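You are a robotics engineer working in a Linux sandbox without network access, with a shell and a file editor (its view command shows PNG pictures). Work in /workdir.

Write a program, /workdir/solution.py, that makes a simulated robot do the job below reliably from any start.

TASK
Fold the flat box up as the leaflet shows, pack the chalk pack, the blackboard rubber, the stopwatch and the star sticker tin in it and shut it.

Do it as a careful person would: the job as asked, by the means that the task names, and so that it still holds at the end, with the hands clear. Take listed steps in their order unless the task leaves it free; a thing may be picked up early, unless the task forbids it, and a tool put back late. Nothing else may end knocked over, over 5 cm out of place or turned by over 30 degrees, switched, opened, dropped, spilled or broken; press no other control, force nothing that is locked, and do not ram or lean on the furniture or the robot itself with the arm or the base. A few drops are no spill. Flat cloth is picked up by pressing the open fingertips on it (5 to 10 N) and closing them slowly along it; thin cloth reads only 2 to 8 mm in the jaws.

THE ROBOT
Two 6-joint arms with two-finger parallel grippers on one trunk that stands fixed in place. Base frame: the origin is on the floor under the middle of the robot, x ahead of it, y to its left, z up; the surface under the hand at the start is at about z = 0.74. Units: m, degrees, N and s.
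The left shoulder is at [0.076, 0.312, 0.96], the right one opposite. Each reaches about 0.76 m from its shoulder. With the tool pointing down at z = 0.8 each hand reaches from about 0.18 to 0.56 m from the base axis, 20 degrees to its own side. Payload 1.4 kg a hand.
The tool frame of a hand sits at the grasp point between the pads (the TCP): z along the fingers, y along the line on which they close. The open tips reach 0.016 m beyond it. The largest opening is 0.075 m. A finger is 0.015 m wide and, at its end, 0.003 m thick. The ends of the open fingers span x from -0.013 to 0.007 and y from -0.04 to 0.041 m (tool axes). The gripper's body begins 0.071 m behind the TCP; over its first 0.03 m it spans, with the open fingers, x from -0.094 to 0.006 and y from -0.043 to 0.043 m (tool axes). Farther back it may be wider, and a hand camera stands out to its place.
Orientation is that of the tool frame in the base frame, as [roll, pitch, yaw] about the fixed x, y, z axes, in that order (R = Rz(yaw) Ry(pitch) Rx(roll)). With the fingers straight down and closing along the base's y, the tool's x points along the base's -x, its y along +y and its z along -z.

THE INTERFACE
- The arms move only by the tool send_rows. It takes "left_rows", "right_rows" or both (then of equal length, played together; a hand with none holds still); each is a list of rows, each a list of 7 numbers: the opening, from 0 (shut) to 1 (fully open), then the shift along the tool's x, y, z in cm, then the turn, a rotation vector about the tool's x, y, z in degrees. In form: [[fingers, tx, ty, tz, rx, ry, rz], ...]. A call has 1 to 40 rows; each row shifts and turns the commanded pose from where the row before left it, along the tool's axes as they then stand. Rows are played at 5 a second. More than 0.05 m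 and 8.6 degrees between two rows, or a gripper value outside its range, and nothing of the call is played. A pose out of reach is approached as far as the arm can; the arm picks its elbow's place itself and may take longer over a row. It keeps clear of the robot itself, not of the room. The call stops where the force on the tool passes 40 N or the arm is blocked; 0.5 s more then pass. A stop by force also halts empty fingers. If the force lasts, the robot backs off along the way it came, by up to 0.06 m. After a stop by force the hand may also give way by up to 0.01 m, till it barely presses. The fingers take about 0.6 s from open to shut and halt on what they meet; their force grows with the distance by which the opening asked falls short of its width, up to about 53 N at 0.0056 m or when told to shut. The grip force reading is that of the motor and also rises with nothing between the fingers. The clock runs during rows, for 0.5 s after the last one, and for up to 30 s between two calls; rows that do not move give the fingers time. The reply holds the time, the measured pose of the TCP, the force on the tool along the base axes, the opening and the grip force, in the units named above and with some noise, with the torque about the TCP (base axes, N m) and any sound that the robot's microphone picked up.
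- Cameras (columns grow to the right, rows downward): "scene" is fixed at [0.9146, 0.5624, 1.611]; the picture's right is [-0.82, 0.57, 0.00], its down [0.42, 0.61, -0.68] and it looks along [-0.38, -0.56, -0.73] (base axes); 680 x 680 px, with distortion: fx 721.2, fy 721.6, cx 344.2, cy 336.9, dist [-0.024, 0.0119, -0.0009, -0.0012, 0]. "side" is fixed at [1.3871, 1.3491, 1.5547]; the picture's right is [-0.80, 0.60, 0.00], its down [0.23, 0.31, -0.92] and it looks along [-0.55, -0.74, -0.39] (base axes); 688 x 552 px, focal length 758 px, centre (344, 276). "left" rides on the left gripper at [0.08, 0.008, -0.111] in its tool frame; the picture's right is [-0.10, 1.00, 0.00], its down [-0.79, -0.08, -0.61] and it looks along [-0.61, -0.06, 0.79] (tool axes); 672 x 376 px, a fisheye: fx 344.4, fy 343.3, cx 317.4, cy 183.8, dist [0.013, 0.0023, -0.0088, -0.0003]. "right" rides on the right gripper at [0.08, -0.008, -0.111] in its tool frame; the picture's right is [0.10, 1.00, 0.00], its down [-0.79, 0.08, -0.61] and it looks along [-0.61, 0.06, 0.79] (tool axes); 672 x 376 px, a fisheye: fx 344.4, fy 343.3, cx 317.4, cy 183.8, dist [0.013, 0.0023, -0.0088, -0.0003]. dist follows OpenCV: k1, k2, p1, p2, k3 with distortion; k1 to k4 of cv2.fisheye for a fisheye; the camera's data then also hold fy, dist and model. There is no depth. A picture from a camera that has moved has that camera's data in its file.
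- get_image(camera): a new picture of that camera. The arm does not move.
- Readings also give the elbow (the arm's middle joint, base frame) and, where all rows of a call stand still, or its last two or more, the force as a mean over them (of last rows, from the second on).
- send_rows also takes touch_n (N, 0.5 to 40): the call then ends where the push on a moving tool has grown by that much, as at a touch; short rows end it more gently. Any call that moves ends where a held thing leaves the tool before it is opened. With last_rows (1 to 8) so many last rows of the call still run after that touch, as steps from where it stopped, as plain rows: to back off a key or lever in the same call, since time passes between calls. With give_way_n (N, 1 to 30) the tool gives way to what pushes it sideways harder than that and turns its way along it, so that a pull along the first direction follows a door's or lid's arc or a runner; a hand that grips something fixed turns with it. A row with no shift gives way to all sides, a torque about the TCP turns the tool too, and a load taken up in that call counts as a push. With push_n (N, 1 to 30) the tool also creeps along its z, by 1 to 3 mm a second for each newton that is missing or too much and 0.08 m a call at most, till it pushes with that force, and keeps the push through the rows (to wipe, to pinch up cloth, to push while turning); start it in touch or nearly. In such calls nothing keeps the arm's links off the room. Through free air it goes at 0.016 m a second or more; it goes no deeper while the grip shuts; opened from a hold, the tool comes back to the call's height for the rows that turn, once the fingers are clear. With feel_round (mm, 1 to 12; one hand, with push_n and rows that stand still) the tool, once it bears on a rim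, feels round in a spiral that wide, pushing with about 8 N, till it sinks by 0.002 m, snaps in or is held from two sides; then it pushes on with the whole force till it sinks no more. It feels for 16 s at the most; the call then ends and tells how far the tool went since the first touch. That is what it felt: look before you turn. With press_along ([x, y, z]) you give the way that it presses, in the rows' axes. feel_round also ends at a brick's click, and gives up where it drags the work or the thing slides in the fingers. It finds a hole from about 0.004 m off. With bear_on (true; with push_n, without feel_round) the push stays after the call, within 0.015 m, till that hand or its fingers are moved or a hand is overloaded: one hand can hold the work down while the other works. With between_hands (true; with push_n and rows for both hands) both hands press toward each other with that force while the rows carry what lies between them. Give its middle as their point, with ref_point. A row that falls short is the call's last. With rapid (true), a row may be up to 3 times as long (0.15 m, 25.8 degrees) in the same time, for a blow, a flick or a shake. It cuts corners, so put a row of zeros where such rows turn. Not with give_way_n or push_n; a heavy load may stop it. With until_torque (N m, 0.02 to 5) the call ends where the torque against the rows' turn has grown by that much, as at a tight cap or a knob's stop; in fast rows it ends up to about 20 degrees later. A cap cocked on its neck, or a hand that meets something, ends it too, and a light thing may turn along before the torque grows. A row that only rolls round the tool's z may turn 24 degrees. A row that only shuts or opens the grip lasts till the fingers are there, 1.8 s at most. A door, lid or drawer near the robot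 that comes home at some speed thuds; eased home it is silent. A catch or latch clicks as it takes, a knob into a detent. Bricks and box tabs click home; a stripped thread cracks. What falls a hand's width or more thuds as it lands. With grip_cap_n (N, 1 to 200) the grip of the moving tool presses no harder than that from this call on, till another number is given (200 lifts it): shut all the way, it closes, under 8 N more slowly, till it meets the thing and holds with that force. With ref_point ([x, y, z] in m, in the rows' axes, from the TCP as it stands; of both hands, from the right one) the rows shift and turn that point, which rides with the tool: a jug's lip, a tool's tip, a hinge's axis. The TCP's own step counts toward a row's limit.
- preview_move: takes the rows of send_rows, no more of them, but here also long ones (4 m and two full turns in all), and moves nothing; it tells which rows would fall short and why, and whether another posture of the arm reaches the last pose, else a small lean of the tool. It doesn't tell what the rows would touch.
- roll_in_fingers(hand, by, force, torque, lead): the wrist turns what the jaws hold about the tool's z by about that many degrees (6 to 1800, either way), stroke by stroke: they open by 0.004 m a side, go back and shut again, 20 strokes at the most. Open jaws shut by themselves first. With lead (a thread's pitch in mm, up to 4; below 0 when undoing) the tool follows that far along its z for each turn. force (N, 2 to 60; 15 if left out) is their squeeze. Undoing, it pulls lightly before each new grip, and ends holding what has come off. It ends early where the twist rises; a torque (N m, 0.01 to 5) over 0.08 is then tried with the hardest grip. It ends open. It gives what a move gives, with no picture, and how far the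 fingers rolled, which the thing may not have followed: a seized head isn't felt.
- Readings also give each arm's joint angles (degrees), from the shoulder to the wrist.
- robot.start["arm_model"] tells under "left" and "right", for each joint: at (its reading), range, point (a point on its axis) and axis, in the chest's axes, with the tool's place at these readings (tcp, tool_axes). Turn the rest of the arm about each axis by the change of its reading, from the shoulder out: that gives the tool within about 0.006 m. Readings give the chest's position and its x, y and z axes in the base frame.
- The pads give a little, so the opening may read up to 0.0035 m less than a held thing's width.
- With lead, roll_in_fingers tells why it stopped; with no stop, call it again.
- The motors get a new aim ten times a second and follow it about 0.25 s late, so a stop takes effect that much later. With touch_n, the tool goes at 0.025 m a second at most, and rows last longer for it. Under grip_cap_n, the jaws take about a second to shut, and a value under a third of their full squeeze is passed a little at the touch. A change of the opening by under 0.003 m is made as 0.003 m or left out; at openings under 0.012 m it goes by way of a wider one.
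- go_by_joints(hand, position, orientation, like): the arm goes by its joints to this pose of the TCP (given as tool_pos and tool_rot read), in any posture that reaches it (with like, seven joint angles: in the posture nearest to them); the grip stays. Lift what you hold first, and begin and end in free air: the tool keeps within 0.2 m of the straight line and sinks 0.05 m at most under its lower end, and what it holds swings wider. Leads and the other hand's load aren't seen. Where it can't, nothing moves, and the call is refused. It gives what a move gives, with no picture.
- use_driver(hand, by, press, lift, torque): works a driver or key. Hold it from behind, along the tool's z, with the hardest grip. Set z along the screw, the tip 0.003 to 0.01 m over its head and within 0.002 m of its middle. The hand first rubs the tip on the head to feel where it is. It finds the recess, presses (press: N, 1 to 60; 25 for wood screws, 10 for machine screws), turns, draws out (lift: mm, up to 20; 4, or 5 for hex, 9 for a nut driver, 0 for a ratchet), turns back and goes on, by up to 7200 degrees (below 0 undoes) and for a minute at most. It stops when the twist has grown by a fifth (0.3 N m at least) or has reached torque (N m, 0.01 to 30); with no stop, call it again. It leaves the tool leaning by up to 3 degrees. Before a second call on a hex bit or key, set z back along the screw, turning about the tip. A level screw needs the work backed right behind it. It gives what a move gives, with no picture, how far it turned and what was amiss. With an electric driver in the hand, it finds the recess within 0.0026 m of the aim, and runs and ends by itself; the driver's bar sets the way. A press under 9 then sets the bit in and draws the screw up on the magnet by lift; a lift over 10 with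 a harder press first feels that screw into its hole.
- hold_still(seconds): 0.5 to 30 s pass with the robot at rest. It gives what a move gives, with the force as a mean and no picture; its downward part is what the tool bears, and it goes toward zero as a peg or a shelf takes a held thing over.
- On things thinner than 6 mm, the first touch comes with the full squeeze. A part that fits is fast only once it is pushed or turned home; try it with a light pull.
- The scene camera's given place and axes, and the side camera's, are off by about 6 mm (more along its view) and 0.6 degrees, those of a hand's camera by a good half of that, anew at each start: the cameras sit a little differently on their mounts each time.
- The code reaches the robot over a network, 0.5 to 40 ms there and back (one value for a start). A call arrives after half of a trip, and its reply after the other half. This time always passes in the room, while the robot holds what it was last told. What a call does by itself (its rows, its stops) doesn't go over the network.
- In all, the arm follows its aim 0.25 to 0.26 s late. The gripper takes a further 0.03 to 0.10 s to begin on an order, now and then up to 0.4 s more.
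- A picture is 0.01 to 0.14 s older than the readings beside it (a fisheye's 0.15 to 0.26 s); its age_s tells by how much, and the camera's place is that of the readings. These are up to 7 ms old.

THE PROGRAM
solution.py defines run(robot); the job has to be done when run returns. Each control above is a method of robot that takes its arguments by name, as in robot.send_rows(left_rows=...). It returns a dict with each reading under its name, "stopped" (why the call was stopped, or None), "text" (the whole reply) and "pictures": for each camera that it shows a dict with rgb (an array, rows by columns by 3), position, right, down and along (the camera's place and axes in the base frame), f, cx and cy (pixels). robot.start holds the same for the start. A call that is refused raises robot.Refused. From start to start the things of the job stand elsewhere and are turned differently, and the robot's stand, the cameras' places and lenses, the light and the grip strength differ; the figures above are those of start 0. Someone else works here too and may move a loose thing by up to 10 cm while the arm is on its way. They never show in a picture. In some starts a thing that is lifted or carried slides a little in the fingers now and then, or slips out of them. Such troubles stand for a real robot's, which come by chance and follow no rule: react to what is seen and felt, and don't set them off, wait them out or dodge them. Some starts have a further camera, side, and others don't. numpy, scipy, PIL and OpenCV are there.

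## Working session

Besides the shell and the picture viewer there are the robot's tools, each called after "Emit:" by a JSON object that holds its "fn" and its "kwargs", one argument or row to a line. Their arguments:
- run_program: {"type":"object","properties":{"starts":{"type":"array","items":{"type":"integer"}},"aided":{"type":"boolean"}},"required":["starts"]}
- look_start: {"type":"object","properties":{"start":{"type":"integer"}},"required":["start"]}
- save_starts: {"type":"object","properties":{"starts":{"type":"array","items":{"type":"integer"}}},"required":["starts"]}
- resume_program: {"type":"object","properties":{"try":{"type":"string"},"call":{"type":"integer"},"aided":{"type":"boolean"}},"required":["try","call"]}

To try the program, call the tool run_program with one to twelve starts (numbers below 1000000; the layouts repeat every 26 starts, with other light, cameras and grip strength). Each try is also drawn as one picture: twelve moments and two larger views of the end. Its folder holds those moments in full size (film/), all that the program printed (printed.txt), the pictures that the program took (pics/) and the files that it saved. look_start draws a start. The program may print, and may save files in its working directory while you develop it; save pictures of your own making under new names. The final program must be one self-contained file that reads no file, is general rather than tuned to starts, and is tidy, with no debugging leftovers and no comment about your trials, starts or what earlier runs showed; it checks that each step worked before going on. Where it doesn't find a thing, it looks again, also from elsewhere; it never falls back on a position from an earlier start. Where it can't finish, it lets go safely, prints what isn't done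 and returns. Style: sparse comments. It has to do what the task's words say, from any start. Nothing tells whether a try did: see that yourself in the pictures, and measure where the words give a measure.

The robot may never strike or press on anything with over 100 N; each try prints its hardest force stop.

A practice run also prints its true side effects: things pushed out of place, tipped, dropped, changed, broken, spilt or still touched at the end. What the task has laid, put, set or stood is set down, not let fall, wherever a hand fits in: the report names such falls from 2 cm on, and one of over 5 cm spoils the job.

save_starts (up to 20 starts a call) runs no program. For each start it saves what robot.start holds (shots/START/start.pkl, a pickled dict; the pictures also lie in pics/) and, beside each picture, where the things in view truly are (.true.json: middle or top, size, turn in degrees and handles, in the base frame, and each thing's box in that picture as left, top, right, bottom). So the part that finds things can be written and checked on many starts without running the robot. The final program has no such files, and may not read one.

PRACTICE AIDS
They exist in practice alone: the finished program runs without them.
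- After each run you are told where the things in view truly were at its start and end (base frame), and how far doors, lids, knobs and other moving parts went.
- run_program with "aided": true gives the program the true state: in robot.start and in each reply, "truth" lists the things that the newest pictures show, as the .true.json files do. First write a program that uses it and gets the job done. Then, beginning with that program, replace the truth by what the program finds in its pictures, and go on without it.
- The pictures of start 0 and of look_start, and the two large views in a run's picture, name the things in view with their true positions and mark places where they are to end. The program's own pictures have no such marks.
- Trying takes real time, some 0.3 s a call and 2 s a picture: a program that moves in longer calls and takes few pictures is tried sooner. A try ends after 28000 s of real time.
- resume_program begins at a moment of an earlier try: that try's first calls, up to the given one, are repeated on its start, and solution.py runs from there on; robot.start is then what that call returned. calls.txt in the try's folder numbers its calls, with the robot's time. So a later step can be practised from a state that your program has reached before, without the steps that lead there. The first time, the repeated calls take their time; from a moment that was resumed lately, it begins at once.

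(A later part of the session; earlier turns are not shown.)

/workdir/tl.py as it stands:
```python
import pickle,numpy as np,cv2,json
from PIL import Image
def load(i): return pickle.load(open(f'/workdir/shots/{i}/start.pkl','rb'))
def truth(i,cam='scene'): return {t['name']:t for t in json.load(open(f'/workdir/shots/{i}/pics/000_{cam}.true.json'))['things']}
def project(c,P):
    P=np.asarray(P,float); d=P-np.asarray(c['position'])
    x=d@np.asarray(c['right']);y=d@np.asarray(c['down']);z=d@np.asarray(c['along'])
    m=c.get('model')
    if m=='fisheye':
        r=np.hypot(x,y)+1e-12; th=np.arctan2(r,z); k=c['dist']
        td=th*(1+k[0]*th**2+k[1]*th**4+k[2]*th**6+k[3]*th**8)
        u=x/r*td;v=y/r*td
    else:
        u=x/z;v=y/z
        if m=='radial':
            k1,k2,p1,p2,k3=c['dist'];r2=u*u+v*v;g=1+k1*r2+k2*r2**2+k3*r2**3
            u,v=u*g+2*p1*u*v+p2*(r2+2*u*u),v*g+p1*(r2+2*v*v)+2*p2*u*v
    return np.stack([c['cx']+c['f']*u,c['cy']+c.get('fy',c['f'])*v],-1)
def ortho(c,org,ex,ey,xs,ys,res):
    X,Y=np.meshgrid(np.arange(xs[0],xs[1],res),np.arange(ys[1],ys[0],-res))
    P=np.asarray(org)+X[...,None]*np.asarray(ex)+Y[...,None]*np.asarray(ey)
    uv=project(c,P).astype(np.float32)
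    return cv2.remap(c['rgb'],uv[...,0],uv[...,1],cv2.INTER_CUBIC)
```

```bash
cd /workdir; cat fold.py
```

```text
# ---------------------------------------------------------------- handling the box

FRONT = ('front', 'top', 'inner', 'left front ear', 'right front ear')
SIDES_PLACE, EARS_PLACE, FRONT_PLACE = (0.39, -0.15, -129), (0.385, -0.12, -151), (0.39, -0.135, -143)
LOCKED = dict.fromkeys(FRONT + ('left side', 'right side'), (90, 0))
SPRUNG = {**LOCKED, 'front': (60, 15), 'inner': (40, 15), 'left front ear': (83, 8), 'right front ear': (83, 8)}
UNLOCKED = {**SPRUNG, 'front': (30, 15), 'inner': (0, 0)}
SET = 0.59  # share of its sharpest fold that a crease keeps after half a minute


def hand_of(name):
    return -1 if 'left' in name else 1


def swing(box):
    return box.angles['back'] + box.angles['lid']


def rising(degrees, out=X):
    """The way along a flap that has risen so far, and the normal of its inner face."""
    c, s = heading(degrees)[:2]
    return out * c + Z * s, Z * c - out * s


def tray_gap(tray, points):
    """How far the points keep from the tray and from what may stand on it."""
    return tray.distance(points).min(-1) - 0.02 * (tray.distance(points * [1, 1, 0] + TABLE * Z).min(-1) == 0)


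def bear(arm, spot):
    """Touch lightly first, so that the force acts from where the fingertip really is."""
    light = slack(spot).but(force=-5 * Z)
    arm.move(slack(spot).but(0.012 * Z), slack(spot), light, step=0.012, persist=1)
    here = arm.tip(spot.at)
    if here[2] > spot.p[2] + 0.02:
        raise Again('the fingertip has met something else')
    arm.move(light.but(p=here), spot.but(p=here))
    arm.busy = True


def lift_off(arm, height=0.07):
    aim, arm.busy = slack(arm.aim), False
    return [aim, aim.but(0.012 * Z), aim.but(height * Z)]


def take(arm, grip, press=0):
    arm.move(grip, step=0.012, grip_cap_n=200)
    arm.settle(0.007)
    arm.move(*widths(grip, *np.linspace(0.7 * grip.width / MM, 0, 4), 0), grip.but(width=0, force=-press * Z))
    arm.busy = True
    if arm.width < 0.0012:
        raise Again('the fingers are empty')


def let_go(arm, width=30, distance=0.055):
    aim, arm.busy = slack(arm.aim), False
    arm.move(aim, *widths(aim, 0.4 * width, 0.8 * width, width, width), backed(aim, distance, width=width * MM), persist=1)


class Handler(Station):
    def whims(self, count):
        """Some noise for a choice, so that a step that has failed is tried in another way."""
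        return self.chance.normal(0, 0.002 * min(self.goes['setback'], 3), count)

    def holder(self, arm, worker, spots, boxes, force):
        """The best way for a shut hand to press one of the spots while the other arm is at work, and its room."""
        leans = [(0, 0), *product((15, 30, 42), range(0, 360, 45))]
        turns = np.array([attitude(camera, *lean) for camera in range(0, 360, 30) for lean in leans])
        aims = [Aim(p, R, 0, -force * Z) for p in self.box.point([(*spot, 3) for spot in spots])
                for R in turns[inverse(arm.side, p - turns @ TIP, turns)[1] > 0] if self.table.support(p) > 0.008]
        if not aims:
            return None, -1
        room = margins(arm, [[aim] for aim in aims], self.around, worker)
        order = np.argsort([0.0003 * lean_of(aim) for aim in aims] - np.minimum(room, 0.025))[:400]
        aims = [aims[i] for i in order]
        room = margins(arm, [[aim, slack(aim).but(HOVER)] for aim in aims], boxes + self.around, worker)
        best = np.argmax(np.minimum(room, 0.025) - [0.0003 * lean_of(aim) for aim in aims])
        return aims[best], room[best]

    def teamwork(self, options, find_holder, most=3):
        """From options (arm, path, cost, details), the one that leaves most room with a holding hand beside it."""
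        room = np.zeros(len(options))
        for arm in self.arms:
            own = [i for i, option in enumerate(options) if option[0] is arm]
            if own:
                room[own] = np.minimum(margins(arm, [options[i][1] for i in own], self.around), 0.02)
        best, costs = (-np.inf, None), [option[2] for option in options] + self.whims(len(options))
        for i in np.argsort(costs - room)[:most]:
            (arm, path, _, details), cost = options[i], costs[i]
            if room[i] - cost > best[0]:
                hold, hold_room = find_holder(self.other(arm), Sweep(arm, path), path[-1].p)
                self.note(arm.name, room[i], hold_room, cost)
                least = min(room[i], hold_room)
                best = max(best, (least - cost, (least, arm, details, hold)), key=lambda b: b[0])
        return best[1]

    def with_spot_held(self, options, spots, boxes, force):
        return self.teamwork(options, lambda arm, worker, _: self.holder(arm, worker, spots, boxes, force))

    def front_grips(self):
        return [self.box.aim((x, -83, 24), attitude(camera, lean, 0), 36)
                for x, camera, lean in product(range(-75, 76, 25), (0, 180), (-45, -35, -20, 0, 20, 35, 45))]

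    def front_holder(self, arm, worker, boxes=()):
        grips = self.front_grips()
        room = margins(arm, [[grip, backed(grip, 0.05)] for grip in grips], self.around, worker)
        sweep = Sweep(arm, grips)
        own = np.min([sweep.gap_from(self.box, PALM)] + [sweep.gap_from(box, skip=FRONT) for box in [self.box, *boxes]], 0)
        room = np.minimum(room, np.where(own < 0.006, own - 0.02, own + 0.01))
        best = np.argmax(np.minimum(room, 0.025) - [1e-4 * lean_of(grip) for grip in grips])
        return grips[best], room[best]

    def clearance(self, box, origins):
        """Room for the box at each origin: off the tray and the leaflet, clear of the robot, and on the table."""
        moves = origins[:, None] - box.origin
        rim = edge_points(box)[::2] + moves
        spots = product((-75, 75), (-55, 55)) if box.angles['inner'] > 80 else product((-90, 110), (-95, 80))
        room = [tray_gap(self.tray, rim) - 0.012, self.table.distance(rim).min(1) - 0.015, rim[..., 0].min(1) - 0.165,
                self.table.support(box.point([(*spot, 0) for spot in spots]) + moves).min(1)]
        if self.kept_free:
            room.append(self.kept_free.distance(edge_points(box, ['base']) + moves).min(1))
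        return np.min(room, 0)

    def drawback(self, box, origins, place):
        """What speaks against the box at each origin, reckoned like a lack of room."""
        lack = np.maximum(0.008 - self.clearance(box, origins), 0)
        astray = np.linalg.norm(origins[:, :2] - place[:2], axis=1)
        return 0.002 * ((astray / 0.03) ** 2 + (wrap(box.yaw - place[2]) / 9) ** 2 + (lack / 0.003) ** 2)

    def room_at(self, box, step):
        here, self.box = self.box, box
        room = next(step())
        self.box = here
        return min(room, 0.01) + 2 * min(room, 0)

    def better_place(self, step, place, snags):
        """Where, near the place that suits the step, the box should go first, if anywhere."""
        origins = table_grid(np.array(place[:2]) - [0.1, 0.16], (21, 27), 0.01).reshape(-1, 3)
        boxes = [self.box.at(origins[0], place[2] + change) for change in range(-30, 31, 3)]
        costs = np.array([self.drawback(box, origins, place) for box in boxes]) + 0.004
        luck = np.argsort(costs.ravel() - 0.005 * self.chance.gumbel(size=costs.size))
        best = self.room_at(self.box, step) - self.drawback(self.box, self.box.origin[None], place)[0] - 0.003 * snags, None
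        for k, i in zip(*np.unravel_index([costs.argmin(), *luck[:30]], costs.shape)):
            box = self.box.at(origins[i], boxes[k].yaw)
            step_size = np.hypot(np.linalg.norm(box.origin - self.box.origin) / 0.014, wrap(box.yaw - self.box.yaw) / 5)
            if 0.01 - costs[k, i] > best[0] + 0.002 and step_size > 1:
                best = max(best, (self.room_at(box, step) - costs[k, i], box), key=lambda b: b[0])
        return best[1]

    def drag(self, goal):
        """Slide the flat blank a stretch toward the goal under both hands' fingertips."""
        box = self.box
        share = min(1, 0.1 / np.linalg.norm(goal.origin - box.origin), 15 / max(abs(wrap(goal.yaw - box.yaw)), 1))
        stages = [between(box, goal, share * t / 0.8) for t in np.linspace(0, 1, 9)]
        options = {arm: [] for arm in self.arms}
        spots = [*product((-70, 0, 70), (-160, -110, -50, 10, 60, 110, 170, 230)), *product((-125, 125), (-110, 0, 110, 230))]
        for arm, spot in product(self.arms, spots):
            points = np.array([stage.point((*spot, 3)) for stage in stages])
            if self.table.support(points).min() > 0.015:
                pull = 3.5 * unit(points[-1] - points[0]) - 10 * Z
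                turns = [natural(arm, points[4], lean, twist) for lean, twist in product((0, 15, 30, 42), (-70, 0, 70))]
                paths = [[Aim(p, R, 0, pull) for p in points] for R in turns]
                room = margins(arm, [path[::4] + [slack(path[0]).but(HOVER)] for path in paths], self.around)
                score = np.minimum(room, 0.02) - [0.0003 * lean_of(path[0]) for path in paths] + self.whims(len(paths))
                options[arm] += [(score[i], paths[i], Sweep(arm, paths[i][::8])) for i in np.argsort(-score)[:2] if room[i] > 0]

        def merit(pair):
            (ours, left, sweep), (theirs, right, other) = pair
            middle = (left[0].p + right[0].p) / 2 - box.point((0, 70, 0))
            spread = min(np.linalg.norm(left[0].p - right[0].p), 0.35) - np.linalg.norm(middle)
            return min(ours, theirs, sweep.gap_to(other).min() - 0.01) + 0.04 * spread

        pair = max(product(*options.values()), key=merit, default=None)
        if not pair:
            raise Again('no room for the arms')
        paths = {arm: path for arm, (_, path, _) in zip(self.arms, pair)}
        self.approach({arm: slack(path[0]).but(HOVER) for arm, path in paths.items()})
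        for arm, path in paths.items():
            bear(arm, path[0].but(force=-10 * Z))
        self.box = between(box, goal, share)
        self.bot.move({arm: [aim.but(arm.aim.p - path[0].p) for aim in path] for arm, path in paths.items()}, step=0.008)
        self.bot.move({arm: lift_off(arm) for arm in self.arms})

    def wall_grips(self):
        if self.box.angles['inner'] > 80:
            return self.front_grips()
        grips = []
        for name in ('left side', 'right side'):
            s = hand_of(name)
            for y, flip, lean in product((-25, 0, 25), (-1, 1), (-30, -15, 0, 15, 30)):
                R = turn(Z, lean) @ np.column_stack([s * flip * Y, -flip * Z, -s * X])
                if self.box.angles[name] > 25:
                    grips.append(self.box.aim((s * 128, y, MID), R, 40, name=name))
        return grips

    def haul(self, arm, goal):
        """Take the box, held by a wall, as far toward the goal as the arm has room."""
        grip = slack(arm.aim)
        stages = [between(self.box, goal, t) for t in np.linspace(0, 1, 9)]
        path = [carried(grip, self.box, stage).but(0.004 * Z) for stage in stages]
        room = margins(arm, [[aim] for aim in path], self.around, Sweep(self.other(arm), [self.other(arm).aim]))
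        end = max(np.cumprod(room > min(room[0], 0.003) - 0.003).sum() - 1, 0)
        self.box = stages[end]
        arm.move(*path[:end + 1], path[end].but(-0.004 * Z), path[end].but(-0.004 * Z, force=-6 * Z))

    def carry(self, goal):
        stages = [between(self.box, goal, t) for t in np.linspace(0, 1, 5)]
        grips, best = self.wall_grips(), (-np.inf, None, None)
        skip = FRONT if self.box.angles['inner'] > 80 else family('left side') + family('right side')
        for arm in self.arms:
            paths = [[backed(grip, 0.05)] + [carried(grip, self.box, stage) for stage in stages] for grip in grips]
            room = margins(arm, [[aim] for path in paths for aim in path], self.around).reshape(len(grips), -1)
            sweep = Sweep(arm, grips)
            gap = np.minimum(sweep.gap_from(self.box, skip=skip), sweep.gap_from(self.box, PALM))
            room[:, 0] = np.minimum(room[:, 0], gap - 0.004)
            score = np.clip(np.minimum.accumulate(room, 1), -0.005, 0.012).sum(1) - [2e-4 * lean_of(grip) for grip in grips]
            best = max(best, (score.max(), arm, grips[score.argmax()]), key=lambda b: b[0])
        _, arm, grip = best
        self.approach({arm: backed(grip, 0.05), self.other(arm): parking(self.other(arm))[0]})
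        side = 'left side' if self.box.local(grip.p)[0] < 0 else 'right side'
        self.expect({} if skip is FRONT else {side: (self.box.angles[side], 25)})
        take(arm, grip)
        self.expect({})
        self.haul(arm, goal)
        let_go(arm)

    def free_hands(self):
        """Let go of whatever the hands hold or press and draw them back, the upper one first."""
        for arm in sorted(self.arms, key=lambda arm: -arm.tip()[2]):
            arm.relax()
            if arm.busy or arm.tip()[2] < 0.89 or self.box.distance(arm.tip()) < 0.04:
                arm.aim = arm.aim.but(p=arm.tip(arm.aim.at), force=np.zeros(3))
                with suppress(Again):
                    let_go(arm, max(arm.width / MM + 12, arm.aim.width / MM), 0.045)
                with suppress(Again):
                    arm.move(Aim(arm.tip() + Z * np.clip(0.86 - arm.tip()[2], 0.02, 0.07), arm.aim.R, SPAN), persist=1)

    def achieve(self, what, step, done, place, tries=6):
        """Repeat a step till the pictures show it done. A step first yields the room that its plan leaves, then acts."""
        moves = snags = self.goes['setback'] = 0
        while not done(self.box.angles):
            if tries == 0:
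                raise GiveUp(what)
            try:
                goal = moves < 7 and swing(self.box) < 120 and self.better_place(step, place, snags)
                if goal:
                    moves, snags = moves + 1, 0
                    (self.carry if self.wall_grips() else self.drag)(goal)
                else:
                    tries -= 1
                    for room in step():
                        if room < -0.008:
                            raise Again('no room for the arms')
                    self.goes['setback'] += 1
            except Again as reason:
                self.note(reason)
                self.goes['setback'] += 1
                snags += 1
                self.free_hands()
            self.look()


# ---------------------------------------------------------------- sides, ears and front wall


class Folder(Handler):
    def lift_blank(self):
        """Pin the left side, get the blank up by its right edge, and so start both side creases."""
        box, push = self.box, 11 + 2 * (self.goes['lift'] % 3)

        def plan(camera, y):
            def outer(p, lean, force=(0, 0, 0), width=75):
                R = turn(Y, lean) @ attitude(camera)
                return box.aim(p, R, width, force, at=TIP + np.sign(R[0, 1]) * Y * width / 2 * MM)

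            def rim(angle, radius=252.3, over=0):
                return np.array([-101.5, y, MID]) + np.array([radius, over]) @ rising(angle)

            def hooked(angle, width=75):
< truncated lines 282-283 >
...m(angle, over=-1.5) - depth * rising(90 - lean)[0], lean, width=width)

            butt = [outer((159, y, z), 3.5) for z in (60, 12, 4, 0)]
            butt += [outer((x, y, 0), 3.5, (-push * share, 0, -4))
                     for x, share in ((158, 0), (156, 0.2), (154, 0.4), (152, 0.7), (151, 1))]
            flick = [outer(rim(a, over=-1.5), 3.5 - min(0.7 * a, 23), np.array([-push, 1.5]) @ rising(a))
                     for a in (2, 6, 12, 19, 26, 33, 38)]
            flick += [outer(rim(38, 268), -17), outer(rim(27, 274), 0)]
            hook = [outer(p, 25) for p in ((175, y, 50), (170, y, 7), (140, y, 5))] + [hooked(a) for a in range(6, 59, 4)]
            hook += [hooked(58, width) for width in (65, 52, 39, 26, 13, 0, 0)]
            lower = []
            for tilt in np.linspace(58, 0, 13):
                flap = 58 + (58 - tilt) * 0.45
                p = rim(tilt, 203) + 17 * rising(flap)[0]
                lower.append(box.aim(p, turn(Y, 90 - flap) @ attitude(camera)))
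            return butt, flick, hook, lower

        options = []
        for camera, y in product((90, -90), (-25, 0, 25, 50)):
            parts = plan(camera, y)
            path = [parts[0][0], parts[0][-1], parts[1][3], parts[1][6], *parts[2][1:16:4], parts[3][0], parts[3][-1]]
            options.append((self.right, path, 5e-5 * abs(y - 25), parts))
        tilted = [box.folded({'left side': a}).resting_on('left side') for a in (30, 60)]

        def in_line(arm, worker, push):
            return self.holder(arm, worker, [(-124, box.local(push)[1] + y) for y in (-10, 5)], tilted, 22)

        room, _, parts, pin = self.teamwork(options, in_line)
        yield room
        butt, flick, hook, lower = parts
        started = box.angles['left side'] > 9
        self.approach({self.left: slack(pin).but(HOVER), self.right: hook[0] if started else butt[0]})
        bear(self.left, pin)
        self.expect({'left side': (27, 16), 'right side': (42, 22)})
        self.goes['lift'] += 1
        if not started:
            self.right.move(*butt, step=0.012)
            self.right.move(*flick, step=0.045, degrees=8)
        self.right.move(*hook)
        self.right.busy = True
        off = lift_off(self.left)
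        self.left.move(*off[:2], off[1].but(box.R @ [-0.025, -0.04, 0.07]))
        self.right.move(*lower, lower[-1].but(force=-8 * Z))
        self.bot.wait(3)
        let_go(self.right, 36)

    def fold_side(self, name):
        """Push a side over almost flat and hold it there, so that it springs back to upright."""
        box, s, start = self.box, hand_of(name), self.box.angles[name]
        low, press = max(start - 22, 15), 19 + 2 * self.goes[name]

        def plan(camera, y, tilt):
            def at(angle, force=0):
                lean = np.interp(angle, [30, 75, 110], [35, 10, 0])
                along, inward = rising(angle, s * X)
                finger = rising(max(angle, 90 - lean), s * X)
                depth, off = np.interp(angle, [90, 130], [13, 9]), np.interp(angle, [90, 120, 150], [5, 3.5, 2.5])
                p = np.array([s * 101.5, y, MID]) + 49.3 * along - np.array([depth, off]) @ finger
                return box.aim(p, turn(Y, s * lean) @ attitude(camera, tilt, -90), 0, force * inward)
            return at

        options = []
        for arm, camera, y, tilt in product(self.arms, (90, -90), (-45, 0, 45), (0, 12, 24)):
            at = plan(camera, y, tilt)
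            path = [at(low).but(box.R @ X * s * 0.015 + 0.05 * Z), at(low), at(75, 3), at(110, 6), at(150, press)]
            options.append((arm, path, 1e-4 * abs(y) + 4e-4 * tilt, at))
        boxes = [box.folded({name: a}) for a in (start, 80, 120, 150)]

        def in_line(arm, worker, push):
            spots = [(-s * x, box.local(push)[1] + y) for x, y in product((25, 50, 75), (-25, 0, 25))]
            return self.holder(arm, worker, spots, boxes, 22)

        room, arm, at, hold = self.teamwork(options, in_line, 5)
        yield room
        beside = at(low).but(box.R @ X * s * 0.015)
        self.approach({arm: beside.but(0.06 * Z), self.other(arm): slack(hold).but(HOVER)})
        bear(self.other(arm), hold)
        self.expect({name: (start, 35)})
        arm.move(beside)
        arm.settle()
        arm.move(*[at(a, np.interp(a, [start, 135], [0, 7])) for a in np.linspace(low, 135, 14)])
        self.goes[name] += 1
        ears = family(name)[1:]
        self.expect({name: (90, 20), **dict.fromkeys(ears, (-30, 20))}, {name: (35, 15), **dict.fromkeys(ears, (0, 0))})
        for force in np.linspace(10, press, 4):
            arm.move(at(150, force))
            self.bot.wait(1)
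        self.bot.wait(30)
        beside = at(90).but(box.R @ X * s * 0.012)
        arm.move(*[at(a) for a in np.linspace(150, 90, 7)], beside, beside.but(0.05 * Z))
        self.other(arm).move(*lift_off(self.other(arm)))

    def fold_ear(self, name, top):
        """Take an ear by its faces from above and roll the wrist."""
        s, way, now = hand_of(name), 1 if 'back' in name else -1, self.box.angles[name]
        box = self.box.folded({PANELS[name][0]: 92})

        def plan(flip, slant):
            R = turn(Z, s * way * slant) @ np.column_stack([flip * way * Y, np.cross(-s * X, flip * way * Y), -s * X])
            p = (s * 133, way * (126 if flip > 0 else 113 - 0.4 * min(slant, 0)), MID)
            return lambda angle, width=0: box.folded({name: angle}).aim(p, R, width, name=name)

        options = []
        grips = [(1, 0), (1, 14), (1, 24), (-1, 0), (-1, 14), (-1, -14)]
        for arm, (flip, slant), ahead, end in product(self.arms, grips, (0, 15, 30), (top, 110)):
            at, start = plan(flip, slant), now + ahead
            if start < end - 30 and (end == top or now < 45):
                path = [at(start, 68).but(0.04 * Z), at(start, 68)] + [at(a) for a in np.linspace(start, end, 5)]
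                options.append((arm, path, 2e-4 * (ahead + abs(slant)) + 4e-4 * (top - end), (at, start, end)))
        spots = list(product((-65, 0, 65), (-165, -115, -45, 45, 112, 170, 240)))
        boxes = [box.folded({name: a}) for a in (0, 45, 90, 135)]
        room, arm, (at, start, end), hold = self.with_spot_held(options, spots, boxes, 11)
        yield room
        self.approach({arm: at(start, 68).but(0.04 * Z), self.other(arm): slack(hold).but(HOVER)})
        bear(self.other(arm), hold)
        self.expect({name: (now, 30)})
        take(arm, at(start, 68))
        self.expect({name: (SET * end, 60)})
        arm.move(*[at(a) for a in np.linspace(start, end, 15)])
        self.bot.wait(25 * (end == top))
        arm.move(*[at(a) for a in np.linspace(end, SET * end, 9)])
        let_go(arm)
        self.other(arm).move(*lift_off(self.other(arm)))

    def start_front(self, tilt=52):
        """Pin the front wall and tip the box toward it by its right side, so that a finger gets under the wall later."""
        box, options = self.box, []
        for camera, lean, y in product((-90, 90), (0, 15, 25), (0, 20)):
            grip = box.aim((101.5, y, 26), attitude(camera, lean, 90), 40)
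            path = [about(grip.but(width=0), box.point((0, -86.5, MID)), box.R @ X, a) for a in np.linspace(0, tilt, 11)]
            options.append((self.right, [grip.but(HOVER)] + path[::2], 2e-4 * (25 - lean), (grip, path)))
        spots = [(x, -116) for x in (-50, -20, 10)]
        boxes = [box.folded({'front': a}).resting_on('front') for a in (0, tilt)]
        room, _, (grip, path), pin = self.with_spot_held(options, spots, boxes, 20)
        yield room
        self.approach({self.right: grip.but(HOVER), self.left: slack(pin).but(HOVER)})
        bear(self.left, pin)
        take(self.right, grip)
        self.expect({'front': (22, 12)})
        self.right.move(*path)
        self.bot.wait(3)
        self.right.move(*path[:3:-1])
        off = lift_off(self.left, 0.02)
        self.left.move(*off, off[-1].but(box.R @ [0, -0.04, 0.05]))
        self.right.move(*path[3::-1])
        let_go(self.right)

    def fold_front(self):
        """Raise the front wall, roll it over the ears between the open fingers, and pinch its tabs into their slots."""
        box, start = self.box, self.box.angles['front']

        def plan(camera, first_x, first_tilt):
            def finger(which, y, z, lean, width, force=(0, 0), x=-40, tilt=0):
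                R = turn(X, lean) @ attitude(camera, tilt, 180)
                return box.aim((x, y, z), R, width, (0, *force), at=TIP + which * np.sign(R[1, 1]) * Y * width / 2 * MM)

            def raising(angle):
                lean = np.interp(angle, [50, 90], [28, 20])
                along, inward = rising(angle, -Y)
                p = [0, -86.5, MID] + 104 * along - np.array([16, 4]) @ rising(max(angle, 90 - lean), -Y)
                x, tilt = np.interp(angle, [45, 90], [first_x, -40]), np.interp(angle, [45, 90], [first_tilt, 0])
                return finger(1, *p[1:], lean, np.interp(angle, [30, 70], [0, 62]), 3 * inward[1:], x, tilt)

            def rolling(angle):
                (c, s), (half_c, half_s) = heading(angle)[:2], heading(angle / 2)[:2]
                y, z = -86.5 + 6.8 * half_s + 36 * s - 4 * c, 50.6 + 6.8 * half_c + 36 * c + 2 * s
                lean, force = np.interp(angle, [90, 140, 180], [20, 6, 0]), np.interp(angle, [0, 30, 100, 180], [4, 7, 7, 0])
                width = (y + 89) / heading(lean)[0] + np.interp(angle, [60, 100], [25, 0]) if angle > 60 else 62
                return finger(1, y, z, lean, min(width, 62), (force * max(c, 0), -force * s))

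            def pinch(width, push=3):
                return finger(-1, max(-88.5, -83.5 - width / 2), 6, 0, width, (0, -push))

            up = [raising(a) for a in range(15, 91, 5) if a > start - 25]
            down = [slack(up[0]).but(box.R @ [0, -0.025, z]) for z in (0.05, 0)]
            low = [finger(1, -62, 20, 0, 30)] + [finger(1, -60, z, 0, 32) for z in (12, 6)]
            return down, up, [rolling(a) for a in range(10, 151, 10)], low, pinch

        options = []
        for camera in (0, 180):
            top_room = self.wall_top(plan(camera, 0, 0)[-1](0))[1]
            for x, tilt in product((-40, -60), (0, 15)):
                down, up, over, low, pinch = parts = plan(camera, x, tilt)
                path = down + [up[0], up[len(up) // 2], up[-1]] + over[::4] + low[-1:]
                options.append((self.left, path, 3e-4 * tilt - 2 * min(top_room, 0.01), (parts, top_room)))
        spots = list(product((-30, 0, 30, 65), (0, 25, 50)))
        room, arm, (parts, top_room), hold = self.with_spot_held(options, spots, [box], 20)
        yield min(room, top_room)
        down, up, over, low, pinch = parts
        self.approach({arm: down[0], self.right: slack(hold).but(HOVER)})
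        bear(self.right, hold)
        arm.move(*down)
        self.goes['front'] += 1
        clicks = self.bot.clicks
        self.expect(SPRUNG, UNLOCKED)
        arm.follow(*up, stride=3, degrees=8, persist=2)
        arm.follow(*over, degrees=8, persist=2)
        arm.relax()
        arm.move(*low, step=0.005, persist=2)
        for width in (21, 18, 18, 18):
            if box.local(arm.tip())[2] > 9:
                arm.move(*[pinch(width)] * 3, *[pinch(width + 11, 7)] * 4, persist=3)
        arm.move(*[pinch(width) for width in (21, 21, 16, 16, 12, 12)], persist=3)
        self.seat_tabs(pinch, lambda: self.bot.clicks >= clicks + 2)
        arm.aim = Aim(arm.tip(), arm.aim.R)
        let_go(arm, 66, 0.08)
        self.right.move(*lift_off(self.right, 0.04 if self.right.aim.p[2] > TABLE + 0.03 else 0.08))

    def seat_tabs(self, pinch, clicked):
        """Pinch the double wall flat; if its tabs don't click in, press on its top and loosen the pinch."""
        left, right = self.arms
        left.busy = True
        self.expect(LOCKED, SPRUNG, UNLOCKED)
        for force in (0, 18, 24, 29, 33):
            for _ in range(4):
                left.move(*[pinch(0)] * 5, persist=3)
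                if left.width < 0.0105:
                    break
                left.move(*[pinch(left.width / MM + 5, 6)] * 3, persist=3)
            if left.width < 0.005:
                raise Again('the front wall is not between the fingers')
            if force == 18:
                right.move(*lift_off(right, 0.085))
                self.box = self.box.at(self.box.point((0, self.box.local(left.tip())[1] + 84.5, 0)), self.box.yaw)
                (beside, above, top), _ = self.wall_top(left.aim)
                self.go({right: beside})
                right.move(above)
                right.settle()
                bear(right, top.but(force=-8 * Z))
            if force:
                if self.box.local(right.tip())[2] < 35:
                    raise Again('the fingertip has slid off the front wall')
                with suppress(Short):
                    right.move(right.aim.but(force=-force * Z), persist=2)
            if not clicked():
                left.move(*[pinch(12.5)] * 5, persist=3)
            if clicked():
                break

    def wall_top(self, pinch):
        """The right hand's best way to the top of the front wall that the left hand pinches, and its room."""
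        choices = list(product((90, 270), range(-45, 46, 15), (6, 12, 18, 24), (0, -25, 25)))
        tops = [self.box.aim((82, -83, 53), attitude(camera + skew, *lean), 0, -28 * Z) for camera, skew, *lean in choices]
        ways = [[slack(top).but(self.box.R @ [0.025, 0, 0.04]), slack(top).but(0.02 * Z), top] for top in tops]
        gap = Sweep(self.right, sum(ways, [])).gap_to(Sweep(self.left, [pinch])).reshape(len(ways), -1).min(1)
        room = np.minimum(margins(self.right, ways) + 0.006, gap)
        costs = [1e-4 * (abs(skew) + abs(toward) + 2 * lean) for _, skew, lean, toward in choices]
        best = np.argmax(np.minimum(room, 0.016) - costs)
        return ways[best], room[best]

    def is_locked(self, now):
        return now['inner'] > 62 and self.bot.clicks > 1 or now['inner'] > 86 and self.goes['front'] > 2

    def walls(self):
        self.achieve('lifting the blank', self.lift_blank, lambda now: now['left side'] > 18 and now['right side'] > 25,
                     SIDES_PLACE)
        for name in ('right side', 'left side'):
            self.achieve(f'folding up the {name}', lambda: self.fold_side(name),
                         lambda now: self.goes[name] and now[name] > 86.5, SIDES_PLACE)
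        for end, top, enough in (('front', 140, 74), ('back', 153, 85)):
            for name in (f'right {end} ear', f'left {end} ear'):
                self.achieve(f'folding in the {name}', lambda: self.fold_ear(name, top),
                             lambda now: now[name] > enough, EARS_PLACE)
        self.achieve('starting the front wall', self.start_front, lambda now: now['front'] > 15, FRONT_PLACE)
        self.achieve('locking the front wall', self.fold_front, self.is_locked, FRONT_PLACE)
        self.box = self.box.folded(dict.fromkeys(LOCKED, 90))
```

```bash
cd /workdir; for r in 151 152 174 149; do echo == $r; ls runs/115_start$r; cat runs/115_start$r/printed.txt | head -30; wc -l runs/115_start$r/calls.txt; done; head -5 runs/115_start151/calls.txt; cat rp1.py; cat rp3.py; cat rp0.py
```

```text
== 151
calls.txt
film
film.png
pics
printed.txt
solution.py
The box is folded, packed and shut.
2258 runs/115_start151/calls.txt
== 152
calls.txt
film
film.png
pics
printed.txt
solution.py
The box is folded, packed and shut.
Not done: putting the tray back.
1218 runs/115_start152/calls.txt
== 174
calls.txt
film
film.png
pics
printed.txt
solution.py
Stuck at: folding up the back wall. Not done: folding its lid, packing it, shutting it.
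852 runs/115_start174/calls.txt
== 149
calls.txt
film
film.png
pics
printed.txt
solution.py
The box is folded, packed and shut.
1097 runs/115_start149/calls.txt
1 0.3 s preview_move
2 2.0 s send_rows
3 2.0 s preview_move
4 4.2 s send_rows
5 4.2 s get_image
import sys,glob,json,time,pickle,numpy as np,cv2
from tl import load
exec(''.join(open(f'/workdir/{f}.py').read() for f in('core','plan','sight','job','fold','lid','pack')))
m=open('/workdir/mock2.py').read();exec(m[m.index('def rpy'):m.index('BENDS=')])
v=open('/workdir/vt.py').read();exec(v[v.index('def draw'):])
np.set_printoptions(suppress=True,linewidth=170,precision=3)
run_=sys.argv[1] if sys.argv[1:] else '112_start134';st=int(run_.split('start')[1])
def pic(n):
    f=glob.glob(f'/workdir/runs/{run_}/pics/{n:03d}_*.png')[0]
    d=json.load(open(f[:-3]+'json'));d['rgb']=cv2.imread(f)[...,::-1].copy();return f.split('_')[-1][:-4],d
C=pickle.load(open(f'/workdir/v/cal_{run_}.pkl','rb'))
job=Packer(Mock(st%26))
for a,e,mt in zip(job.arms,C['errors'],C['mount']): a.errors,a.mount=e,mt
for k,w in C['woods'].items(): job.cameras[k].woods=w
ARM=dict(left=job.left,right=job.right)
def joints(n):
    c,p=pic(n);return ARM[c].joints_of(camera_pose(p))
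def view(n,l,r):
    c,p=pic(n);v=job.cameras[c].view(p)
    v.pose=C['scene'] if c=='scene' else ARM[c].camera(joints(n),ARM[c].errors)
    q=[joints(k) if isinstance(k,int) else inverse(a.side,k.tcp,k.R)[0] for a,k in zip(job.arms,(l,r))]
    balls=np.concatenate([arm_balls(a.side,x,np.array(.06)) for a,x in zip(job.arms,q)])
    return v.hidden_by(balls,np.tile(RADII,2)+.025)
show=lambda b:' '.join('%s=%.0f'%(k,b.angles[k]) for k in('back','lid','tuck','left wing','right wing','left back ear','right back ear'))+' %s %.1f'%(b.origin[:2],b.yaw)
exec(open('/workdir/rp1.py').read())
A=[view(n,881,883) for n in(879,881,883)]
B=[view(n,909,911) for n in(907,909,911)]
S=view(916,parking(job.left)[1],parking(job.right)[1]);V=[view(920,parking(job.left)[1],920),view(926,926,920)]
b=Box([.365,-.09,.74],-160).folded({**dict.fromkeys(LOCKED,90),'back':38,'lid':5,'left back ear':90,'right back ear':90,'right wing':76,'tuck':76})
b=search(S,b,.1,range(-30,30,2))[1]
r=track(A,b.folded({'tuck':0}),{'back':25,'lid':10});print(show(r[0]),r[1:3]);b=r[0]
job.box=b
job.expect({'tuck':(SET*136,45),'back':(b.angles['back'],8),'lid':(b.angles['lid'],6)})
for vs in(B,B[1:]+[S],B[1:]+[S]+V[:1],B[1:]+[S]+V):
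    s,bb,vague=job.fit(vs,job.box);print(round(s,2),show(bb),vague)
    if s>.6: job.box=bb
name='tuck';aimed,box=refine(vs,job.box,{'back':8,'lid':6},~belongs([name]))[:2]
w=np.where(belongs(family(name)),1,.3*(HINGED!=NAMES.index(name)));A=range(50,125,5)
print(*['%5d'%a for a in A])
for v in aimed: print(*['%5.1f'%(evidence([v],box.folded({name:a}),True,w)-evidence([v],box.folded({name:50}),True,w)) for a in A])
sheet([draw(v,box.folded({name:76})) for v in aimed],w=400,h=300)
"""replay a run's survey, store the calibration"""
import sys,pickle
src=open('/workdir/mem.py').read();exec(src)
pickle.dump(dict(errors=[a.errors for a in job.arms],mount=[a.mount for a in job.arms],scene=job.scene.pose,woods={k:c.woods for k,c in job.cameras.items()},box=(job.box.origin,job.box.yaw)),open(f'/workdir/v/cal_{run_}.pkl','wb'))
```

```bash
cd /workdir; cat job.py main.py
```

```text
# ---------------------------------------------------------------- choosing moves

HOVER = 0.06 * Z


def natural(arm, p, lean=0, twist=0):
    """The camera and the lean toward the arm's own base."""
    inward = np.degrees(np.arctan2(0.3 * arm.side - p[1], 0.06 - p[0]))
    return attitude(inward + twist, lean, inward)


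def lean_of(aim):
    return np.degrees(np.arccos(np.clip(-aim.R[2, 2], -1, 1)))


def margins(arm, paths, obstacles=(), other=None):
    """The least room along each of some equally long paths."""
    sweep = Sweep(arm, [aim for path in paths for aim in path])
    room = np.min([sweep.room] + [sweep.gap_from(thing) for thing in obstacles], 0)
    if other:
        room = np.minimum(room, sweep.gap_to(other))
    return room.reshape(len(paths), -1).min(1)


def about(aim, p, axis, degrees):
    Q = turn(axis, degrees)
    return aim.but(p=p + Q @ (aim.p - p), R=Q @ aim.R)


def carried(aim, old, new):
    Q = turn(Z, new.yaw - old.yaw)
    return aim.but(p=new.origin + Q @ (aim.p - old.origin), R=Q @ aim.R)


def between(old, new, share):
    return old.at(old.origin + (new.origin - old.origin) * share, old.yaw + wrap(new.yaw - old.yaw) * share)


def folded_to(box, outcome):
    return box.folded({name: angle for name, (angle, _) in outcome.items()})


def slack(aim):
    return aim.but(force=np.zeros(3))


def backed(aim, distance, **changes):
    return slack(aim).but(-distance * aim.R[:, 2], **changes)


def widths(aim, *mm):
    return [aim.but(width=w * MM) for w in mm]


# ---------------------------------------------------------------- looking


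class Station:
    """The robot with what it knows of the box, the table and the tray."""

    def __init__(self, robot):
        self.bot = Bot(robot)
        self.arms = self.left, self.right = self.bot.left, self.bot.right
        self.box = Box([0.4, -0.1, TABLE], -120)
        self.cameras = {name: Camera() for name in ('scene', 'left', 'right')}
        self.scene = self.cameras['scene'].view(robot.start['pictures']['scene'])
        self.lenses = {arm: View(robot.start['pictures'][arm.name]) for arm in self.arms}
        self.table = self.tray = self.kept_free = None
        self.hazards = []  # where a box that is lost from sight may be
        self.outcomes, self.goes = [{}], Counter()
        self.chance = np.random.default_rng(0)

    def other(self, arm):
        return self.right if arm is self.left else self.left

    @property
    def around(self):
        return [thing for thing in (self.table, self.tray and Grown(self.tray, 0.012)) if thing] + self.hazards

    def go(self, goals, *more):
        berth = 0
        for chance in (None, self.chance, self.chance, self.chance):
            try:
                if travel(self.bot, goals, [self.box, *self.around, *more], berth, chance):
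                    return
            except Short as reason:
                self.note(reason)
                berth = 0.03
        raise Again('no free way for the arms')

    def note(self, *what):
        pass

    def view(self, camera):
        return self.cameras[camera].view(self.bot.call('get_image', camera=camera)['pictures'][camera])

    def scene_view(self):
        view = self.view('scene')
        view.pose = self.scene.pose
        return view

    def hand_view(self, arm):
        self.bot.wait(0.5)
        view = self.view(arm.name)
        view.joints = arm.joints_of(view.pose)
        view.pose = arm.camera(view.joints, arm.errors)
        return view

    def in_sight(self, arm, aims, points):
        """How many of the points the hand's camera has in its picture, clear of the fingers, at each aim."""
        lens, counts = self.lenses[arm], []
        for aim in aims:
            pose = aim.tcp + aim.R @ arm.mount[0], aim.R @ arm.mount[1]
            u, v = (lens.project(points, pose) / lens.size).T
            near = np.linalg.norm(points - pose[0], axis=1) < 0.45
            counts.append((near & (np.abs(u - 0.5) < 0.47) & (v > 0.03) & (v < 0.7)).sum())
        return np.array(counts)

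    def viewpoints(self, arm, points, height=0.08):
        """Poses from which the hand's camera shows a good part of the points, the best first."""
        aims = []
        for _ in range(700):
            p = np.r_[points.mean(0)[:2] + self.chance.uniform(-0.22, 0.22, 2), TABLE + height + self.chance.uniform(0, 0.11)]
            aims.append(Aim(p, attitude(*self.chance.uniform(0, [360, 35, 360])), 0 if len(arm.load) else SPAN))
        free = margins(arm, [[aim] for aim in aims], [Grown(thing, 0.015) for thing in [self.box, *self.around]]) > 0.022
        aims = [aim for aim, ok in zip(aims, free) if ok and aim.p[0] > 0.2]
        counts = self.in_sight(arm, aims, points)
        return [aims[i] for i in np.argsort(-counts) if counts[i] > 0.45 * counts.max()]

    def stand_aside(self, points, arms=None):
        """Park the arms where they hide least of the points from the scene camera."""
        eye, goals = self.scene.pose[0], {}
        for arm in arms or self.arms:
            places = parking(arm)[:3]
            balls = Sweep(arm, places).balls
            shadows = eye + (balls - eye) * ((eye[2] - TABLE) / (eye[2] - balls[..., 2:]))
            hidden = (np.linalg.norm(shadows[:, :, None] - points, axis=-1).min(1) < 0.07).mean(1)
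            there = np.array([np.linalg.norm(place.p - arm.aim.p) < 0.01 for place in places])
            goals[arm] = places[np.argmin(hidden + [0.04, 0, 0.06] - 0.07 * there)]
        self.go(goals)

    def chart(self, views):
        self.table = Table(views, self.box, self.tray)
        self.right.wall = min(self.right.wall, self.table.right_end - 0.035)

    def find_blank(self):
        """Look for the flat blank with the scene camera, and with the hands' if that fails."""
        views = [self.scene]
        for attempt in range(5):
            if attempt:
                arm = self.arms[attempt % 2]
                self.go({arm: parking(arm)[1 + attempt // 2].but(R=natural(arm, parking(arm)[1 + attempt // 2].p))})
                views.append(self.hand_view(arm))
            else:
                self.stand_aside(edge_points(self.box))
                views.append(self.scene_view())
            box = search_roughly(views[-1], Box([0.4, 0, TABLE], 0), 0.36, range(0, 360, 2))
            if Fix(views[-1].moved(), box).good:
                self.box, self.tray = box, TRAY.at((0.5, 0.1, TABLE), 0).found(views, 0.55)[0]
                self.chart(views)
                return views
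        raise GiveUp('the flat box is nowhere to be seen')

    def tour(self, arm, count=9):
        """Picture the flat blank from postures that differ as much as they can."""
        aims = self.viewpoints(arm, edge_points(self.box))
        joints = np.array([inverse(arm.side, aim.tcp, aim.R)[0] for aim in aims]) * [2, 1.5, 1.5, 1, 1.3, 0.6]
        chosen = [0] if aims else []
        while len(chosen) < min(count, len(aims)):
            chosen.append(np.linalg.norm(joints[:, None] - joints[chosen], axis=-1).min(1).argmax())
        fixes = []
        while chosen:
            nearest = min(chosen, key=lambda i: np.abs(inverse(arm.side, aims[i].tcp, aims[i].R)[0] - arm.q).max())
            chosen.remove(nearest)
            with suppress(Again):
                self.go({arm: aims[nearest]})
                view = self.hand_view(arm)
                fixes.append((view.joints, Fix(view, self.box)))
                view.shelve()
        self.stand_aside(edge_points(self.box), [arm])
        return fixes

    def survey(self):
        """Find the blank, and use it to learn where the hands and the cameras really are."""
        given = self.scene.pose
        for _ in range(3):
            self.scene.pose = given
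            views = self.find_blank()
            fixes = {arm: self.tour(arm) for arm in self.arms}
            scene = self.scene_view()
            now = search(scene, search_roughly(scene, self.box, 0.12, range(-20, 21, 2)), 0.03, range(-4, 5, 2))[1]
            before = search(views[1], self.box, 0.03, range(-4, 5, 2))[1]
            good = min(sum(fix.good for _, fix in own) for own in fixes.values())
            if np.linalg.norm(now.origin - before.origin) > 0.007 or good < 5:
                continue
            self.box = calibrate(self.box, Fix(scene, now), fixes)
            for arm, own in fixes.items():
                arm.aim = Aim(arm.tip(), arm.pose()[1], SPAN)
                for q, fix in own:
                    fix.view.pose = arm.camera(q, arm.errors)
                    views.append(fix.view)
            Q = turn(Z, self.box.yaw - now.yaw)
            scene.pose = self.box.origin + Q @ (given[0] - now.origin), Q @ given[1]
            resect(scene, self.box, SCENE_DOUBT, (8, 5, 3, 3))
            views[0].pose = views[1].pose = scene.pose
            self.scene, self.tray = scene, self.tray.found(views + [scene], 0.15)[0]
            self.chart(views + [scene])
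            return
        raise GiveUp('the cameras could not be squared with the flat box')

    def box_view(self, arm=None):
        view = self.hand_view(arm) if arm else self.scene_view()
        balls = np.concatenate([arm_balls(own.side, own.joints(), np.array(own.width)) for own in self.arms])
        return view.hidden_by(balls, np.tile(RADII, 2) + 0.025)

    def glance(self):
        return [self.box_view()] + [self.box_view(arm) for arm in self.arms
                                    if self.in_sight(arm, [arm.aim], edge_points(self.box))[0] > 20]

    def expect(self, *outcomes):
        """The outcomes, the likeliest first. Each has an angle and a doubt for some folds, the chief one first."""
        self.outcomes = outcomes
        self.box = folded_to(self.box, outcomes[0])

    def fit(self, views, place):
        """The outcome that fits best: the share of its edges that were found, the box, and what is still vague."""
        fits = []
        for rank, folds in enumerate(self.outcomes):
            doubts = {name: doubt for name, (_, doubt) in folds.items() if doubt}
            box, score, share, spread = track(views, folded_to(place, folds), doubts)
            vague = [name for i, name in enumerate(doubts) if spread[name] > (12 if i else max(3, doubts[name] / 8))]
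            fits.append((score - 2 * rank, share, box, vague if spread['place'] < 2 else NAMES))
        best, share, box, vague = max(fits, key=lambda fit: fit[0])
        rivals = [rival for score, _, rival, _ in fits if score > best - 6]
        disputed = [name for name in NAMES if any(abs(rival.angles[name] - box.angles[name]) > 20 for rival in rivals)]
        return share, box, vague + disputed

    def refind(self, view, radius):
        """Search one view for a box that isn't where it was; its lid may have been bent as well."""
        bent = {name: (self.box.angles[name], 12) for name in family('back') if self.box.angles[name]}
        self.outcomes = [folds | bent | folds for folds in self.outcomes]
        turns = min(round(300 * radius), 180)
        return self.fit([view], search(view, self.box, radius, range(-turns, turns, 2))[1])

    def look(self):
        """Find the box and its doubtful folds anew, from elsewhere if need be."""
        views, closer = self.glance(), 0
        for attempt in range(9):
            share, box, vague = self.fit(views, self.box)
            if share < 0.6 and attempt:
                share, box, _ = self.refind(views[-1], 0.11 + 0.04 * attempt)
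                views, vague, closer = views[-1:], NAMES, 0
            self.hazards = [Grown(folded_to(self.box, folds), 0.06) for folds in self.outcomes if share < 0.6 and attempt]
            if share > 0.6:
                self.box = box
                if not vague or closer == 2:
                    self.outcomes = [{}]
                    return
            with suppress(Again):
                if attempt == 0 or share < 0.6 and attempt % 3 == 0:
                    self.stand_aside(edge_points(self.box))
                    views = views[1:] + [self.box_view()]
                else:
                    arm, closer = self.arms[attempt % 2], closer + 1
                    for aim in self.viewpoints(arm, edge_points(self.box, vague), 0.08 if share > 0.6 else 0.19)[:1]:
                        self.go({arm: aim})
                        views.append(self.box_view(arm))
        raise GiveUp('the box is out of sight')

    def approach(self, goals, *more):
        """Go to where a step begins, and make sure that the box has stayed where it was."""
        self.go(goals, *more)
        self.confirm(goals, *more)

    def confirm(self, goals, *more):
        arm = max(goals, key=lambda arm: self.in_sight(arm, [arm.aim], edge_points(self.box))[0])
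        edges = Edges(self.box_view(arm), self.box).match(4)
        if edges.found.sum() < 0.55 * edges.seen.sum() + 4:
            before = self.box
            self.look()
            if np.abs(before.local(self.box.point((0, 100, 0))) - [0, 100, 0]).max() > 3 or abs(before.yaw - self.box.yaw) > 1.5:
                raise Again('the box has moved')
            self.go(goals, *more)


# ---------------------------------------------------------------- the job


def do_job(job):
    stages = {'finding the flat box': job.prepare, 'folding its walls': job.walls, 'folding its lid': job.lid_flaps,
              'packing it': job.pack, 'shutting it': job.close}
    for i, stage in enumerate(stages.values()):
        try:
            stage()
        except Exception as reason:  # whatever it is, the hands have to let go
            print(f'Stuck at: {reason}. Not done: {", ".join(list(stages)[i:])}.')
            break
    else:
        print('The box is folded, packed and shut.')
    job.withdraw()
    if job.tray_home:
        print('Not done: putting the tray back.')


def run(robot):
    do_job(Packer(robot))
```

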